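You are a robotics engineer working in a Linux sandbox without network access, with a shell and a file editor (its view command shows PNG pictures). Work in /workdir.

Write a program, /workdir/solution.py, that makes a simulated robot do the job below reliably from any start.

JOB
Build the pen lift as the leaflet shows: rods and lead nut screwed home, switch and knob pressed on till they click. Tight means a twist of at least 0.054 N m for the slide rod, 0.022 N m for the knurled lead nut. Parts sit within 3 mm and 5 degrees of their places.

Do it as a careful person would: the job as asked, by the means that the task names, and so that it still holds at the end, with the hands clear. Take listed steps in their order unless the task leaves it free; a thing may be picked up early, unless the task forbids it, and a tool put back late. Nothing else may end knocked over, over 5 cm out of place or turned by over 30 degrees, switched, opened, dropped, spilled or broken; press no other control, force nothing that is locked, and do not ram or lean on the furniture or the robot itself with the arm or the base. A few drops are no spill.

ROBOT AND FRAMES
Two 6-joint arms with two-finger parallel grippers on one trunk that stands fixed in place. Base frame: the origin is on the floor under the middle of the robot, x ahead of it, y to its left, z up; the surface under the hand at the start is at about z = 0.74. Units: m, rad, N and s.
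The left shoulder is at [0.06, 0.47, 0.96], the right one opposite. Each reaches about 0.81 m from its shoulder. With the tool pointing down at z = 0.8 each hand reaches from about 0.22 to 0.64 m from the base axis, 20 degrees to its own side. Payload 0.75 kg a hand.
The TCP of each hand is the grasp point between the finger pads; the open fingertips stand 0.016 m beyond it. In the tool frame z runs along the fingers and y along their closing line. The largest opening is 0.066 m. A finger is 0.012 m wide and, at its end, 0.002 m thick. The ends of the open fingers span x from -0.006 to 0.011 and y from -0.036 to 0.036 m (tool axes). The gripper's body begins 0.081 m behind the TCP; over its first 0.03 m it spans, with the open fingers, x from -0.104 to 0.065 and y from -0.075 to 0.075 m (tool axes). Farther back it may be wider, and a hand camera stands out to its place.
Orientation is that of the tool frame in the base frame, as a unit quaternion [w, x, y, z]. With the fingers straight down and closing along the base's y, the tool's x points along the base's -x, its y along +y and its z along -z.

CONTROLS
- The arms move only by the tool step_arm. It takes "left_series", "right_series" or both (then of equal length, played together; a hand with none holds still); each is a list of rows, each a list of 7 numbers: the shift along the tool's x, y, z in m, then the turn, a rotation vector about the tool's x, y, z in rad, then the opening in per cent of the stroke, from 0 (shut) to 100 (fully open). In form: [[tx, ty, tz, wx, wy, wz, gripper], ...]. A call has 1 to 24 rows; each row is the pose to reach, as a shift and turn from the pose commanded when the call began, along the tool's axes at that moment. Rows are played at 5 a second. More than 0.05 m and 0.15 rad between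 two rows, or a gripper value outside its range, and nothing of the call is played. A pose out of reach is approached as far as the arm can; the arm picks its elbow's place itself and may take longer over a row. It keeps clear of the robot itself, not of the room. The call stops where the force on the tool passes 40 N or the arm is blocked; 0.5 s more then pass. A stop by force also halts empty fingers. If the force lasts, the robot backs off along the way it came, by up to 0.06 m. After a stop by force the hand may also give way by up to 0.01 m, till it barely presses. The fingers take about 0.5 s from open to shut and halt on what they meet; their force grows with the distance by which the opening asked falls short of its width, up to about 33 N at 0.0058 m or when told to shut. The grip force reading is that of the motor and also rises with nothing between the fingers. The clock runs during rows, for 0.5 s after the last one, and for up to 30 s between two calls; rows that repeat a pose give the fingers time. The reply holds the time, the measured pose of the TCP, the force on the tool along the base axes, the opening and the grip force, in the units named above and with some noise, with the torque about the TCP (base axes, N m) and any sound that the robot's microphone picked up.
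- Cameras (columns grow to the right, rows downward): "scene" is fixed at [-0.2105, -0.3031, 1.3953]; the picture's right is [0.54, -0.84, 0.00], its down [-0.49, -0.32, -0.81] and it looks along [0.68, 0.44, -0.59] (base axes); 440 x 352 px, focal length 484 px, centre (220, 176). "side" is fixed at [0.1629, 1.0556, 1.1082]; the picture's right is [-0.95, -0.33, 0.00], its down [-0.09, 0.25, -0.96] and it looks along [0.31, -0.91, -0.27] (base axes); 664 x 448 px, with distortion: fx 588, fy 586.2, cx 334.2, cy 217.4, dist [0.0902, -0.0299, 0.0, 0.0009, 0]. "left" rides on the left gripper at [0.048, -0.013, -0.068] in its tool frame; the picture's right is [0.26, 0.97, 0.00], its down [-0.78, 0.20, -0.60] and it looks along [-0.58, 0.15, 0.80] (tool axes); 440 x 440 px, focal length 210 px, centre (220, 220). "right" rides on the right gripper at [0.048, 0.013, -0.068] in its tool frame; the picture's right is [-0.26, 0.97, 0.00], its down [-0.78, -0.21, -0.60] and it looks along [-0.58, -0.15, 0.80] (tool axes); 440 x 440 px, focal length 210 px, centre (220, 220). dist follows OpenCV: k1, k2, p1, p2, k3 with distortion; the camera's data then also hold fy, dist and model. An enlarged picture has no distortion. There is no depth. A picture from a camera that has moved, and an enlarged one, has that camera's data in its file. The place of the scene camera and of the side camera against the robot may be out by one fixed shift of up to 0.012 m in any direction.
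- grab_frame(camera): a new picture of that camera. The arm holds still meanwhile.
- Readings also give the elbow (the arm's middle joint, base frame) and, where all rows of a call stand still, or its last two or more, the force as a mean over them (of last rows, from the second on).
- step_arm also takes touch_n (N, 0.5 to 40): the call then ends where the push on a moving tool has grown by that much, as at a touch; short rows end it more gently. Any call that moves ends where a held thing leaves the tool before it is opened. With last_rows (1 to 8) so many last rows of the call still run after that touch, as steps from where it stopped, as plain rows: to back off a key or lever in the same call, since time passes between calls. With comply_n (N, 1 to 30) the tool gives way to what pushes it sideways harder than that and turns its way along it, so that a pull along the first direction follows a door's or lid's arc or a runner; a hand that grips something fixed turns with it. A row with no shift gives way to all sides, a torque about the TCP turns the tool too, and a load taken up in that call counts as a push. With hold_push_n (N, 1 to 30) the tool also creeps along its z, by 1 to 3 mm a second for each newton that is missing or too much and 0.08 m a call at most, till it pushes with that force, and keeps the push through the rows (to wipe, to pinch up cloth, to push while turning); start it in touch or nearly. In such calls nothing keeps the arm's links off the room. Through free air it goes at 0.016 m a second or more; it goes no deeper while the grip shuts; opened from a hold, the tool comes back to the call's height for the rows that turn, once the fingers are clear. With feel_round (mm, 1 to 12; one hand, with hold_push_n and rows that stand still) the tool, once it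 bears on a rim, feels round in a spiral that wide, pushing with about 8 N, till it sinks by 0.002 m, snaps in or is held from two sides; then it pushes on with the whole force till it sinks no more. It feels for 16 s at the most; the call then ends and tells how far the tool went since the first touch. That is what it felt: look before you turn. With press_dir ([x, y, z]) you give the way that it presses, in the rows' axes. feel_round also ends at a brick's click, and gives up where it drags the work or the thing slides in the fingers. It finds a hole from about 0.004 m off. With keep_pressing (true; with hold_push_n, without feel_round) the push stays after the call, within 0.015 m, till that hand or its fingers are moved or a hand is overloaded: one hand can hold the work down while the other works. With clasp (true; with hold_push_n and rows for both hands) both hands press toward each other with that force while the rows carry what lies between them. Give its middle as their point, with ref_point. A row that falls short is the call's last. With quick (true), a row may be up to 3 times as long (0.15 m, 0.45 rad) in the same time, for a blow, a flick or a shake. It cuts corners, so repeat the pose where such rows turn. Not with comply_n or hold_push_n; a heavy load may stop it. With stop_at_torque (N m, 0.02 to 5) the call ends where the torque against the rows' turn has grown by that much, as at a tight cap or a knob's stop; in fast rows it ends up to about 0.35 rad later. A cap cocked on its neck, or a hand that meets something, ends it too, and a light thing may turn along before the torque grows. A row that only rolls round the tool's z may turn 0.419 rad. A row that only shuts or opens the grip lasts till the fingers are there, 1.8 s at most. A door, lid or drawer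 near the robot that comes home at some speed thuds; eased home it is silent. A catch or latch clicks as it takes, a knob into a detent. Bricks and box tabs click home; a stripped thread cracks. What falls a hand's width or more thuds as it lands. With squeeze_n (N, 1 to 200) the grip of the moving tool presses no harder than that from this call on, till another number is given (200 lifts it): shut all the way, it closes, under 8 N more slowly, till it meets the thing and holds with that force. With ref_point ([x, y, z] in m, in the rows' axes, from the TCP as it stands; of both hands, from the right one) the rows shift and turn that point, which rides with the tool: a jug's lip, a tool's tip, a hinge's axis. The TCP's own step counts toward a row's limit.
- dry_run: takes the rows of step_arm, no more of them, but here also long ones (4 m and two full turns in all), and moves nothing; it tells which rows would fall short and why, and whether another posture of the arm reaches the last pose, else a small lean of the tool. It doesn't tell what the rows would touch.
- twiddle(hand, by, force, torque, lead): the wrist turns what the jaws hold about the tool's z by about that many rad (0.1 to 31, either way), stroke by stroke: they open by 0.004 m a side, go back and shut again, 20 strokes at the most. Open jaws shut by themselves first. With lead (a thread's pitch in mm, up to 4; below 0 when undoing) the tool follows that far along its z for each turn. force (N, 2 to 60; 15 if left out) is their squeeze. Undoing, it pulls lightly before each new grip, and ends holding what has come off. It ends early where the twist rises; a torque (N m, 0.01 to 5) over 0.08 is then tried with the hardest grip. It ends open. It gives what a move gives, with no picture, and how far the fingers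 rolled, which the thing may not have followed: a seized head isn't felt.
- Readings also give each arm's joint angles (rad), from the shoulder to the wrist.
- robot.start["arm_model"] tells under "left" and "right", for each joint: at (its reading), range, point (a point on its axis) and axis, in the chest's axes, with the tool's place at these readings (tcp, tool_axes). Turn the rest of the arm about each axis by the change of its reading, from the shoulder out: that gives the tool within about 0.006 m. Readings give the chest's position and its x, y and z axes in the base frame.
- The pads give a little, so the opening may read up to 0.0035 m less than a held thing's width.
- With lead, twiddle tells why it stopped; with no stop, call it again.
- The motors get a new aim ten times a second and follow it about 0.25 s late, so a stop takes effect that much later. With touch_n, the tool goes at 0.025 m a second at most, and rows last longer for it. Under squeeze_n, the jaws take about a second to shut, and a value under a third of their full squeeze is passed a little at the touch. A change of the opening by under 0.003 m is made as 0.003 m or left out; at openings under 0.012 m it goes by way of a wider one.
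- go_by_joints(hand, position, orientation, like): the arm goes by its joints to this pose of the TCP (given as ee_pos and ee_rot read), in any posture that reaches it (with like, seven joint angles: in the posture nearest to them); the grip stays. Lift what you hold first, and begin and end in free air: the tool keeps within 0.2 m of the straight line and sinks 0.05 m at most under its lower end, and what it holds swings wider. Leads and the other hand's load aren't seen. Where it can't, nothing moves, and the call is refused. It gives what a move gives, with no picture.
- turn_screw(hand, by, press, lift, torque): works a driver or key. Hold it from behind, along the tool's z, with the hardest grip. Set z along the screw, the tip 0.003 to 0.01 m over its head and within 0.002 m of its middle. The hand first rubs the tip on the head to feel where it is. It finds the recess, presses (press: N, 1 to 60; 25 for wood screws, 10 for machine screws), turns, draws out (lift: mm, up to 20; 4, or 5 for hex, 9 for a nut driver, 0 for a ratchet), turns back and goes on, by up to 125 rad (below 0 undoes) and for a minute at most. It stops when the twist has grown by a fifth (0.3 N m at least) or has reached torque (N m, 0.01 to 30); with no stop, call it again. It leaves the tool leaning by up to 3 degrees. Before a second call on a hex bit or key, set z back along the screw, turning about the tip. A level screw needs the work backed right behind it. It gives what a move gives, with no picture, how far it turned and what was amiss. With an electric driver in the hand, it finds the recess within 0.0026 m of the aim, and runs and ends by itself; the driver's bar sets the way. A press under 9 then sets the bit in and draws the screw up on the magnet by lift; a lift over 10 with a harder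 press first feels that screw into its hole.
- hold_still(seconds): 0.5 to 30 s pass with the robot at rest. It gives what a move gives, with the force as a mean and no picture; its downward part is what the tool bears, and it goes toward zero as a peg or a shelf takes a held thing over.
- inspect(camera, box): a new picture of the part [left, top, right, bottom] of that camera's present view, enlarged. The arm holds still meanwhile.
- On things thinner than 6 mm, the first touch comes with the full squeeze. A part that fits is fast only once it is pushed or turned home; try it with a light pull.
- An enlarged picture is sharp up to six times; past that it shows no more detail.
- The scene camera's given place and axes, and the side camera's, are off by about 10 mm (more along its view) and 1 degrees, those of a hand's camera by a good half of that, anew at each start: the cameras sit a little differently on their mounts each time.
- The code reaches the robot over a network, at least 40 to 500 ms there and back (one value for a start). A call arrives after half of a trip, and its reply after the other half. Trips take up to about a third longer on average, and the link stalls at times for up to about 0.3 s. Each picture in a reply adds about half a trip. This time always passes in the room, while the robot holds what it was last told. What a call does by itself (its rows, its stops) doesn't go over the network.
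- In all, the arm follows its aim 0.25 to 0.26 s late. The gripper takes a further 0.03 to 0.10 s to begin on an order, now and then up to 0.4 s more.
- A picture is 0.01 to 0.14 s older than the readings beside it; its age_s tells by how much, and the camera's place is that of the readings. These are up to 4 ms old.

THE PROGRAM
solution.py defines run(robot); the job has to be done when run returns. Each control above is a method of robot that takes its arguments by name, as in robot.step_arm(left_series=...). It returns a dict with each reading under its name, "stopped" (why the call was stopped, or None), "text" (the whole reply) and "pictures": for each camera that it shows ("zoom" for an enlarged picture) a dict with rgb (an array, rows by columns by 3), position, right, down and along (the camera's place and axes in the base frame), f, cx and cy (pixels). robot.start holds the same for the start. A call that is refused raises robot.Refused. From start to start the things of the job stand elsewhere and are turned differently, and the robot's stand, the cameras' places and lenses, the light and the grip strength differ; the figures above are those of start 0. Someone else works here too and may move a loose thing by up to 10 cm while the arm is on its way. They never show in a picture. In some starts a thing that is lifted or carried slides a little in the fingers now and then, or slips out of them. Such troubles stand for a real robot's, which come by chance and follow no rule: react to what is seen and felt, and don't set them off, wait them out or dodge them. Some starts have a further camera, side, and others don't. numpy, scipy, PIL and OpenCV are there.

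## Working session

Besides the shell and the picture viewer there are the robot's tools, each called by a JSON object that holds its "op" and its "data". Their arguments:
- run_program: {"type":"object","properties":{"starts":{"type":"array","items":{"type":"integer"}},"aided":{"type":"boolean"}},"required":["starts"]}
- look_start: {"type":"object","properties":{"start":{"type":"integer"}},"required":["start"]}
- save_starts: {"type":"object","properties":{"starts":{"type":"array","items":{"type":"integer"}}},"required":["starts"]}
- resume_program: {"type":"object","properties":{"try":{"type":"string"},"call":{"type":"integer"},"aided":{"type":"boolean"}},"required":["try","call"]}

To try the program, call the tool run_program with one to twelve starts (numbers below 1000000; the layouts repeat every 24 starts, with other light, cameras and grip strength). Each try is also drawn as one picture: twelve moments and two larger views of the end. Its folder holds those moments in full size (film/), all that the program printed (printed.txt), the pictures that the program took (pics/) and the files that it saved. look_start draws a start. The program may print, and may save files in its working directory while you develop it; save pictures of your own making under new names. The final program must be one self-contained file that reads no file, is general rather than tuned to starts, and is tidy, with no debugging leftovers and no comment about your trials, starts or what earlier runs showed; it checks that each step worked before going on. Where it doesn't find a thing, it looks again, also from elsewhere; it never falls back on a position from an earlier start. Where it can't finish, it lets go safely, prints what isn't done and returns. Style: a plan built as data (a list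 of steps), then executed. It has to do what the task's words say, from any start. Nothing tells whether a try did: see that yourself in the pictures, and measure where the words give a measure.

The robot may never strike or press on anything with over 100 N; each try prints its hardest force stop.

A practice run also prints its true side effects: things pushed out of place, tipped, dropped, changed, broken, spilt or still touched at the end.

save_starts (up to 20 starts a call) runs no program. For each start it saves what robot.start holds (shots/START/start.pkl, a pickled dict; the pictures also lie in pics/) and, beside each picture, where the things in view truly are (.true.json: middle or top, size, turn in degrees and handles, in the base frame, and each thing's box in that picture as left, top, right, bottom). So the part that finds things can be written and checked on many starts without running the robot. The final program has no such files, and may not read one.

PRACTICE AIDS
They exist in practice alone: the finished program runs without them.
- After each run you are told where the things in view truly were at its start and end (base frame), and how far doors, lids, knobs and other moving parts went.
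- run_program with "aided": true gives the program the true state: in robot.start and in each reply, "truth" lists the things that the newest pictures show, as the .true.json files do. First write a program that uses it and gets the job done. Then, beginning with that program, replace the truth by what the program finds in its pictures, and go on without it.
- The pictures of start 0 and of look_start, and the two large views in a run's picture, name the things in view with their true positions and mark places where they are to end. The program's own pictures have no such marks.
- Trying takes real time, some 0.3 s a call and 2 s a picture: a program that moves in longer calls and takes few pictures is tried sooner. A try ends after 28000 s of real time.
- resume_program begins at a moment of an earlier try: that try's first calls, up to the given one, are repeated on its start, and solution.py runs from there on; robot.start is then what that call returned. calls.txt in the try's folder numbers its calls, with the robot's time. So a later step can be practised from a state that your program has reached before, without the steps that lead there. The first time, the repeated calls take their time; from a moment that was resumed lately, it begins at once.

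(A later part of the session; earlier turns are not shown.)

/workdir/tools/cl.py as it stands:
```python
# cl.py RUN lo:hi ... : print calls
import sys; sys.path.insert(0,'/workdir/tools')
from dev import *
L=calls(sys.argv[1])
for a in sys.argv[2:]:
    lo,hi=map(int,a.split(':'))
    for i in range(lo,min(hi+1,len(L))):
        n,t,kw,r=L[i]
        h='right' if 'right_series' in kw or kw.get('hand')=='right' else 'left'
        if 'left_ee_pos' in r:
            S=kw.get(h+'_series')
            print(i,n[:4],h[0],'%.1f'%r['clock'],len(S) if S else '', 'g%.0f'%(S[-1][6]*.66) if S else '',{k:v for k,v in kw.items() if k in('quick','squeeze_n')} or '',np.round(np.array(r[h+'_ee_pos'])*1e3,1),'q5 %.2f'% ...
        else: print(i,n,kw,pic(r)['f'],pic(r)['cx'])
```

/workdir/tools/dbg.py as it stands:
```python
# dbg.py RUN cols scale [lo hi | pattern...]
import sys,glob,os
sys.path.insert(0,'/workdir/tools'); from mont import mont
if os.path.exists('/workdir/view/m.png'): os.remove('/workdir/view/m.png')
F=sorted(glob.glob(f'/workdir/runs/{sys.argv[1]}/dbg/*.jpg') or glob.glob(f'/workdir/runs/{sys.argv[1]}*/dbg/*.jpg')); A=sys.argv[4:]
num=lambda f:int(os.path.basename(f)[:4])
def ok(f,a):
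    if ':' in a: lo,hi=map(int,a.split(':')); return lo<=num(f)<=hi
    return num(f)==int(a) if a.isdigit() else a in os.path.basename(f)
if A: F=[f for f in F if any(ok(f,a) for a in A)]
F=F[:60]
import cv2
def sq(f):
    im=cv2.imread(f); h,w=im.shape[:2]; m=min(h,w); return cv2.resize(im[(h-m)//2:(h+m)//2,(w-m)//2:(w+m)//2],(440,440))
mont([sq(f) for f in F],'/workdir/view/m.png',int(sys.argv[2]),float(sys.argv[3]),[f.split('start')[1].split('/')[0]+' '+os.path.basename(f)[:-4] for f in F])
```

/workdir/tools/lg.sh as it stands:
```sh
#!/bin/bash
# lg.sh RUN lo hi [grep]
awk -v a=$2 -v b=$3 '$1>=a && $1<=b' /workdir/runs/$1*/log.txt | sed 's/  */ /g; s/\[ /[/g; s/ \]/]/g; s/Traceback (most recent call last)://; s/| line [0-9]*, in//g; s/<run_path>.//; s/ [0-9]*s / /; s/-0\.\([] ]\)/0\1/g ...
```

View /workdir/view/m.png

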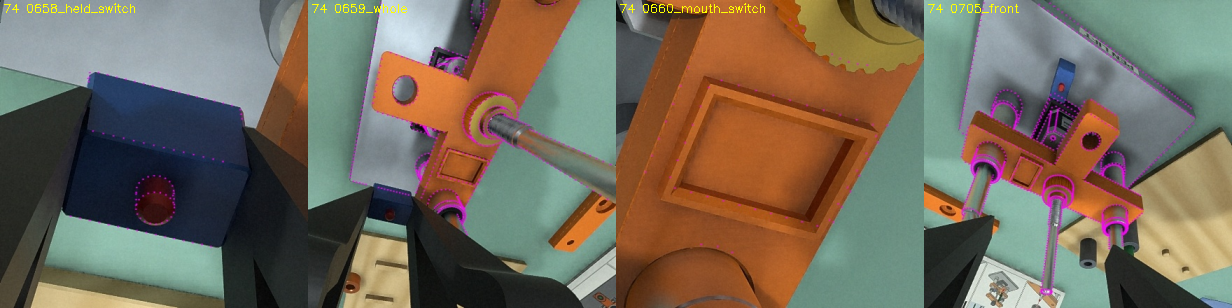

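```bash
cd /workdir; tools/lg.sh 028_start77 110 300; tools/lg.sh 028_start78 0 2000 | grep -A60 -m1 "pick lead nut" | cut -c1-130
```

```text
121 found motor 0.91; carriage 1.27; bridge 1.23; slide rod 0.88; slide rod 0.82; pen 0.81; knob 1.14; stop sleeve 1.09; red bearing 1.09; lead nut 1.09; stop sleeve 1.10; switch 1.13; linea
121 label [0 0 0.7 1.1]
121 SAVED s at call 121 cpu 132 mem 318
121 == pick bridge right cost 0.00 lean 0.00 tilt 0.00
123 hover bridge sup 0.85 n 277 [-0.2 -0.1 -0.2] [0.5 -1.9 0.1]
127 gripped [-0.4 0.1 0.3] 27.60 27.90
129 held bridge sup 0.81 n 238 [-1.4 0.1 -0.9] [-2.1 0.5 0.1]
129 put down 3.38 [300 50 738.7]
131 held bridge sup 0.84 n 238 [0 0 0.1] [-0.3 0 0]
159 found bumper 1.25;
168 found bumper 1.24;
168 == pick motor left cost 0.01 lean 90.00 tilt 90.00
171 hover motor sup 0.36 n 282 [0 2 0.2] [-0.2 -0.6 0.7]
178 gripped [-0.6 1 -1.7] 41.70 28.10
179 ** step_arm {'stopped': 'stopped in row 9 (left hand): the held thing left the tool; the commanded pose is now the measured one'}
179   attempt  prepare  pick  withdraw  glide  follow  play | Trouble: the left arm was stopped: stopped in row 9 (left hand): the held thing left the tool; the commanded pose is now the mea
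199 found motor 0.96;
211 found motor 0.89;
211 label [0 0 -0.1 6.7]
211 == pick motor left cost 0.01 lean 90.00 tilt 90.00
214 hover motor sup 0.51 n 282 [0.3 0.3 0.4] [0.1 0 -0.5]
218 gripped [0.2 0.6 -0.4] 41.70 27.90
220 held motor sup 0.70 n 234 [-0.1 0 -0.5] [0.1 0.2 0.1]
220 put down 9.49 [340 621 759.7]
223 held motor sup 0.51 n 234 [0 0 0] [0.2 0 -0.1]
227 == pick base left cost 0.01 lean 0.00 tilt 0.00
231 hover base sup 0.72 n 436 [-0.8 0 1.1] [-0.1 0.7 -0.1]
236 gripped [0.3 0 1.1] 50.70 28.00
243 front sup 0.68 n 510 [3.7 -3.2 0.2] [0 0 0]
243 SAVED 0 at call 243 cpu 166 mem 318
243 == pick motor left cost 1.43 lean 52.00 tilt 90.00
247 hover motor sup 0.51 n 265 [0.2 2.2 -1.2] [-0.6 -0.1 0.1]
253 gripped [0.5 -0.1 0.3] 41.70 27.80
255 held motor sup 0.51 n 206 [3 0 2.5] [1.2 9.3 0.2]
255 put down 10.92 [313.5 670.5 759.7]
257 held motor sup 0.54 n 203 [-0.3 0.1 -0.9] [0 -2.2 0]
261 == pick motor left cost 1.33 lean 52.00 tilt 90.00
264 hover motor sup 0.53 n 261 [2.9 2.4 -0.5] [0.1 0.6 0.7]
267 gripped [0.3 0.2 0.6] 41.70 28.30
269 held motor sup 0.62 n 195 [1 0.1 0.8] [1.3 6.3 0.2]
269 put down 3.23 [430 710 738.7]
272 held motor sup 0.62 n 201 [1.1 0 0.6] [1.4 3.9 0.5]
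272   attempt  fit_part  put_down  glide  line_to  reach | Trouble: the left arm can't reach there
272   attempt  fit_part  put_down  glide  line_to  reach | Trouble: the left arm can't reach there | During handling of the above exception, another exception occurred: | Traceback (most rec
272 put down 10.65 [333.5 620.5 759.7]
275 held motor sup 0.57 n 199 [-1 0 -0.6] [-1 -3.3 -0.2]
280 END cpu 167 mem 318
503 == pick lead nut right cost 0.00 lean 0.00 tilt 0.00
507 hover lead nut sup 0.57 n 183 [0 -0.1 1] [-0.4 -0.1 0]
513 gripped [-1.1 -1 -0.7] 20.20 33.20
515 held lead nut sup 0.55 n 146 [0 -0.1 -0.1] [0.5 -0.1 0]
515 put down 3.12 [240 -30 739.8]
518 held lead nut sup 0.60 n 147 [0 0.1 0.4] [-0.4 -0.2 0]
521 == pick lead nut left cost 0.01 lean 0.00 tilt 0.00
525 hover lead nut sup 0.03 n 183 [-3.6 7.9 -0.1] [0.1 0.1 0]
525   attempt  fit_part  pick | Trouble: the lead nut is not where it was
545 found lead nut 1.14;
552 found lead nut 1.17;
552 == pick lead nut right cost 0.00 lean 0.00 tilt 0.00
554 hover lead nut sup 0.62 n 184 [0 0.5 0.5] [0.3 -0.3 0]
559 gripped [0.3 0.4 -0.6] 20.50 33.20
561 held lead nut sup 0.54 n 147 [0.3 0 -0.4] [-0.1 0.4 0]
561 put down 3.11 [230 -10 739.8]
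563 held lead nut sup 0.57 n 147 [0 0 0.1] [0 -0.3 0]
566 == pick lead nut left cost 0.01 lean 0.00 tilt 0.00
568 ** step_arm {'left hand out of reach, approached as far as the arm can': "row 22 (row 22: the arm would meet the robot's body;
569 hover lead nut sup 0.59 n 182 [2.7 -0.1 1.4] [0.2 0.5 0]
577 gripped [-0.3 0.6 -11.9] 0.00 25.70
577   attempt  fit_part  pick | Trouble: the lead nut is not between the fingers
598 found lead nut 1.09;
603 found lead nut 1.08;
603 == pick lead nut left cost 0.01 lean 0.00 tilt 0.00
605 ** step_arm {'left hand out of reach, approached as far as the arm can': "row 24 (row 24: the arm would meet the robot's body;
607 hover lead nut sup 0.62 n 183 [1.4 0 0.8] [0.6 -0.2 0]
608 ** step_arm {'left hand out of reach, approached as far as the arm can': "row 5 (row 5: the arm would meet the robot's body; s
609 ** step_arm {'left hand out of reach, approached as far as the arm can': "row 3 (row 3: the arm would meet the robot's body; s
611 ** step_arm {'left hand out of reach, approached as far as the arm can': "row 4 (row 4: the arm would meet the robot's body; s
615 gripped [1.9 -1.4 -33.5] 0.00 26.00
615   attempt  fit_part  pick | Trouble: the lead nut is not between the fingers
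635 found lead nut 1.09;
640 found lead nut 1.08;
640 == pick lead nut left cost 0.01 lean 0.00 tilt 0.00
644 hover lead nut sup 0.66 n 183 [1.4 0.1 1.6] [0.2 0.3 0]
652 gripped [-0.3 3.7 -27.2] 0.00 26.00
652   attempt  fit_part  pick | Trouble: the lead nut is not between the fingers
672 found lead nut 1.08;
677 found lead nut 1.08;
677 == pick lead nut left cost 0.01 lean 0.00 tilt 0.00
681 hover lead nut sup 0.56 n 183 [1.8 0.1 1.9] [-0.5 0.3 0]
689 gripped [-1.3 5.7 -15.6] 0.00 25.90
689   attempt  fit_part  pick | Trouble: the lead nut is not between the fingers
709 found lead nut 1.09;
714 found lead nut 1.07;
714 == pick lead nut left cost 0.01 lean 0.00 tilt 0.00
718 hover lead nut sup 0.56 n 183 [1.4 0.3 1.2] [-0.3 -0.3 0]
726 gripped [2.8 -7.5 -6.6] 11.50 32.90
726   attempt  fit_part  pick | Trouble: the lead nut is not between the fingers
747 found lead nut 1.08;
752 found lead nut 1.08;
752 == pick lead nut left cost 0.01 lean 0.00 tilt 0.00
756 hover lead nut sup 0.53 n 181 [1.3 0.3 0.4] [-0.4 -1 0.1]
763 gripped [0.1 -0.1 0.6] 20.50 33.40
765 held lead nut sup 0.62 n 141 [0.6 0.1 -0.9] [-1 -0.6 0]
769 held lead nut sup 0.54 n 141 [-0.1 -0.1 -0.1] [0.5 -0.5 0]
770 mouth lead nut sup 0.74 n 38 [-0.9 0.9 0] [0 0 0]
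776 over entry [-9.3 6.6 -18.5]
778 entered 88.00 [7.1 -4.6 14.5]
779 wiggled [7.2 -6 27.9]
```

```bash
cd /workdir; grep -h "robot's body" runs/028_start78/log.txt | head -2 | cut -c1-500; tools/lg.sh 028_start82 0 2000 | grep -A32 "SAVED 2" | cut -c1-130; echo; tools/lg.sh 028_start84 110 330 | cut -c1-130 | grep -v "found\|no room"
```

```text
568 1079s    ** step_arm {'left hand out of reach, approached as far as the arm can': "row 22 (row 22: the arm would meet the robot's body; short by 0.01 m and 0.0 rad)"}
605 1153s    ** step_arm {'left hand out of reach, approached as far as the arm can': "row 24 (row 24: the arm would meet the robot's body; short by 0.004 m and 0.0 rad)"}
231 SAVED 2 at call 231 cpu 124 mem 318
231 == pick slide rod left cost 0.01 lean 0.00 tilt 0.00
234 hover slide rod sup 0.72 n 141 [-1.1 0.4 0.9] [0.4 0.3 0]
237 gripped [0.3 0.1 0.1] 8.90 33.40
239 held slide rod sup 0.77 n 99 [0.3 0 -0.3] [-0.7 -0.3 0]
242 held slide rod sup 0.39 n 81 [-3.7 0.1 -4.1] [-1.4 -1.1 0]
243 held slide rod sup 0.55 n 74 [-0.1 0 -12.7] [0.1 0.2 0]
244 mouth slide rod sup 0.40 n 52 [-0.1 0.7 0] [0 0 0]
250 over entry [-3.6 1.6 -7.6]
252 entered 6.50 [1.7 -3.4 3.7]
253 wiggled [-1.1 1 3.2]
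255 pulled 0.85 8.41 -0.22
256 turned 0.85 [-1.1 3 5.2] -0.05 -0.11
258 drift slide rod sup 0.12 n 103 [0.5 -5.2 0] [0 0 0]
261   attempt  fit_part  drive_home  screw | Trouble: the slide rod is not between the fingers
267 front sup 0.61 n 762 [0.5 -0.3 0.3] [0 0 0]
269 front sup 0.66 n 755 [-0.3 -0.7 0.4] [0 0 -0.1]
270 placed slide rod sup 0.17 n 180 [0.1 -0.5 7] [0.1 -0.6 0]
271 placed slide rod sup 0.15 n 180 [-0.2 0.2 1] [0.7 0.7 0]
273 front sup 0.63 n 714 [0.4 0.9 0.3] [0 0 -0.1]
274 placed slide rod sup 0.20 n 194 [0 0.5 8.9] [-0.2 -0.2 0]
275 placed slide rod sup 0.20 n 180 [-0.2 0.6 0.8] [-0.4 0.3 0]
277 front sup 0.56 n 558 [-0.8 -0.5 0.2] [0 0 0.1]
278 placed slide rod sup 0.15 n 194 [0.2 -0.2 12.3] [0 -0.9 0]
279 placed slide rod sup 0.15 n 194 [0.2 0.3 10.2] [0.7 0.1 -0.1]
279   attempt  fit_part  check_fit | Trouble: the slide rod is not in its place
306 found slide rod 0.55;
310 found slide rod 0.61;
310 == pick slide rod left cost 0.01 lean 0.00 tilt 0.00
312 hover slide rod sup 0.19 n 141 [-2.5 2.8 -0.2] [-1.9 -1.2 0]
312   attempt  fit_part  pick | Trouble: the slide rod is not where it was
337 found slide rod 0.60;
341 found slide rod 0.60;

120 label [-7.1 -9.6 0 0]
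120 SAVED s at call 120 cpu 118 mem 325
238 front sup 0.69 n 504 [-0.1 -0.8 0] [0 0 0]
238 SAVED 0 at call 238 cpu 143 mem 325
238 == pick motor left cost 0.01 lean 0.00 tilt 0.00
242 hover motor sup 0.65 n 370 [0 -2.8 -1.8] [-0.2 0.1 0.2]
245 gripped [0.3 -0.2 0.4] 7.50 23.60
247 held motor sup 0.70 n 257 [0.4 -0.1 -1.8] [-0.6 -2.1 0]
250 held motor sup 0.72 n 256 [-0.9 0.2 0.7] [0.3 0.6 -0.2]
251 whole sup 0.79 n 333 [-0.8 0.8 0] [0 0 0]
252 mouth motor sup 0.42 n 120 [-0.1 0.1 0] [0 0 -0.1]
256 over entry [0.3 0.1 0.3]
257 entered 7.40 [0 0 -3.1]
258 down [-0.8 0.4 1.3]
263 front sup 0.69 n 418 [0 0.2 0.2] [0 0 0]
264 placed motor sup 0.70 n 340 [0.8 0 0.6] [0.2 -0.3 -0.4]
276 label [-8.6 8.9 -8.5 0]
276 == pick motor left cost 0.01 lean 0.00 tilt 0.00
278 hover motor sup 0.69 n 347 [-0.3 0.9 0] [-0.3 0 0.3]
282 gripped [-0.4 -0.3 0.2] 7.50 23.20
284 held motor sup 0.66 n 254 [-0.7 0.3 -0.8] [0.2 -0.1 -0.5]
286 held motor sup 0.66 n 252 [1.6 0 -1.1] [0.2 -2.1 1.2]
287 whole sup 0.79 n 349 [-0.4 0.7 0.2] [0 0 -0.1]
288 mouth motor sup 0.44 n 112 [0.1 0 0] [0 0 0.1]
290 over entry [0.1 -0.2 0.4]
291 entered 7.40 [1.4 -0.1 1.7]
292 wiggled [1.4 -0.8 1.5]
293 wiggled [1.5 -0.9 1.1]
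294 held motor sup 0.68 n 288 [-1.2 0.5 -0.1] [0.6 4.4 2.6]
294   attempt  fit_part  drive_home  slide_in  enter | Trouble: the motor does not go in
297 put down 3.15 [560 360 739]
300 held motor sup 0.70 n 287 [0.6 -0.2 -0.6] [-0.4 -1.2 -0.3]
306 front sup 0.68 n 499 [0.4 -0.1 0.1] [0 0 0.1]
306 == pick motor left cost 0.01 lean 0.00 tilt 0.00
309 hover motor sup 0.64 n 377 [0.5 1.2 -0.4] [0.1 -0.1 0.7]
314 gripped [-0.2 0 -0.7] 7.50 23.00
316 held motor sup 0.68 n 259 [1.3 0 -1.4] [-0.4 -0.7 0.2]
319 held motor sup 0.71 n 264 [0.7 0.4 0.8] [0.5 -0.9 -0.1]
320 whole sup 0.80 n 341 [-0.7 0.7 0.2] [0 0 -0.1]
321 mouth motor sup 0.43 n 101 [0.1 0.1 0] [0 0 0.1]
325 over entry [0.2 0.5 0.2]
326 entered 7.40 [1.1 0.2 0.8]
327 wiggled [0.8 -0.9 0.7]
328 wiggled [1 -1.3 0.7]
329 held motor sup 0.67 n 269 [-1.8 -0.1 -0.4] [0 4.1 2.3]
329   attempt  fit_part  drive_home  slide_in  enter | Trouble: the motor does not go in
```

```bash
cd /workdir; python3 tools/cl.py 028_start82 238:254; python3 tools/dbg.py 028_start82 5 0.55 239:262 312; cp view/m.png view/m1.png;  python3 tools/dbg.py 028_start84 4 0.7 286:288 294 319:321 329
```

```text
238 step l 491.0 11 g0  [517.6 437.  914.9] q5 -1.55 w 8.9 32.9 [-0.3, 0.6, -8.5] 0.03 
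239 inspect {'camera': 'left', 'box': [162, 108, 321, 267]} 581.4 160.5
240 step l 497.6 24 g0  [481.1 315.  928.7] q5 1.51 w 8.9 33.5 [16.3, -4.6, -0.9] -0.02 
241 step l 500.4 10 g0  [464.7 284.4 893.1] q5 2.38 w 8.9 33.4 [2.0, -1.2, 4.6] -0.09 
242 inspect {'camera': 'left', 'box': [162, 108, 320, 266]} 585.1 161.5
243 inspect {'camera': 'left', 'box': [148, 98, 339, 289]} 484.0 165.9
244 inspect {'camera': 'left', 'box': [183, 59, 257, 133]} 1249.3 220.0
245 step l 504.0 6 g0  [480.4 271.6 879. ] q5 2.39 w 9.2 32.8 [-11.9, 3.1, 10.0] -0.14 
246 step l 505.6 4 g0  [479.2 271.3 879. ] q5 2.40 w 8.9 32.9 [-7.3, -0.1, 13.3] -0.09 
247 step l 507.2 4 g0  [480.9 271.4 878.6] q5 2.39 w 8.9 33.0 [0.2, -4.2, 17.0] 0.04 
248 step l 508.9 4 g0  [480.8 274.4 878. ] q5 2.39 w 9.2 33.1 [5.2, -6.3, 18.0] -0.04 
249 step l 510.5 4 g0  [480.9 276.  877.8] q5 2.39 w 9.2 32.7 [2.4, -4.9, 19.9] -0.03 
250 step l 512.1 4 g0  [480.8 276.2 877. ] q5 2.39 w 9.2 33.0 [1.6, -3.9, 20.3] -0.04 
251 step l 514.0 5 g0  [479.5 275.1 875.4] q5 2.39 w 8.9 33.0 [3.8, -5.2, 20.9] -0.02 
252 step l 517.2 12 g0  [479.7 274.7 868.1] q5 2.39 w 8.9 33.0 [-2.3, -3.0, 20.1] 0.04 
253 step l 522.7 23 g0  [477.9 278.1 867.6] q5 2.39 w 8.9 33.0 [11.4, -7.3, 2.1] 0.02 
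254 step l 527.4 19 g0 {'quick': True} [475.9 279.2 866.3] q5 -2.90 w 8.9 33.1 [6.7, -4.0, -0.1] 0.01 
```

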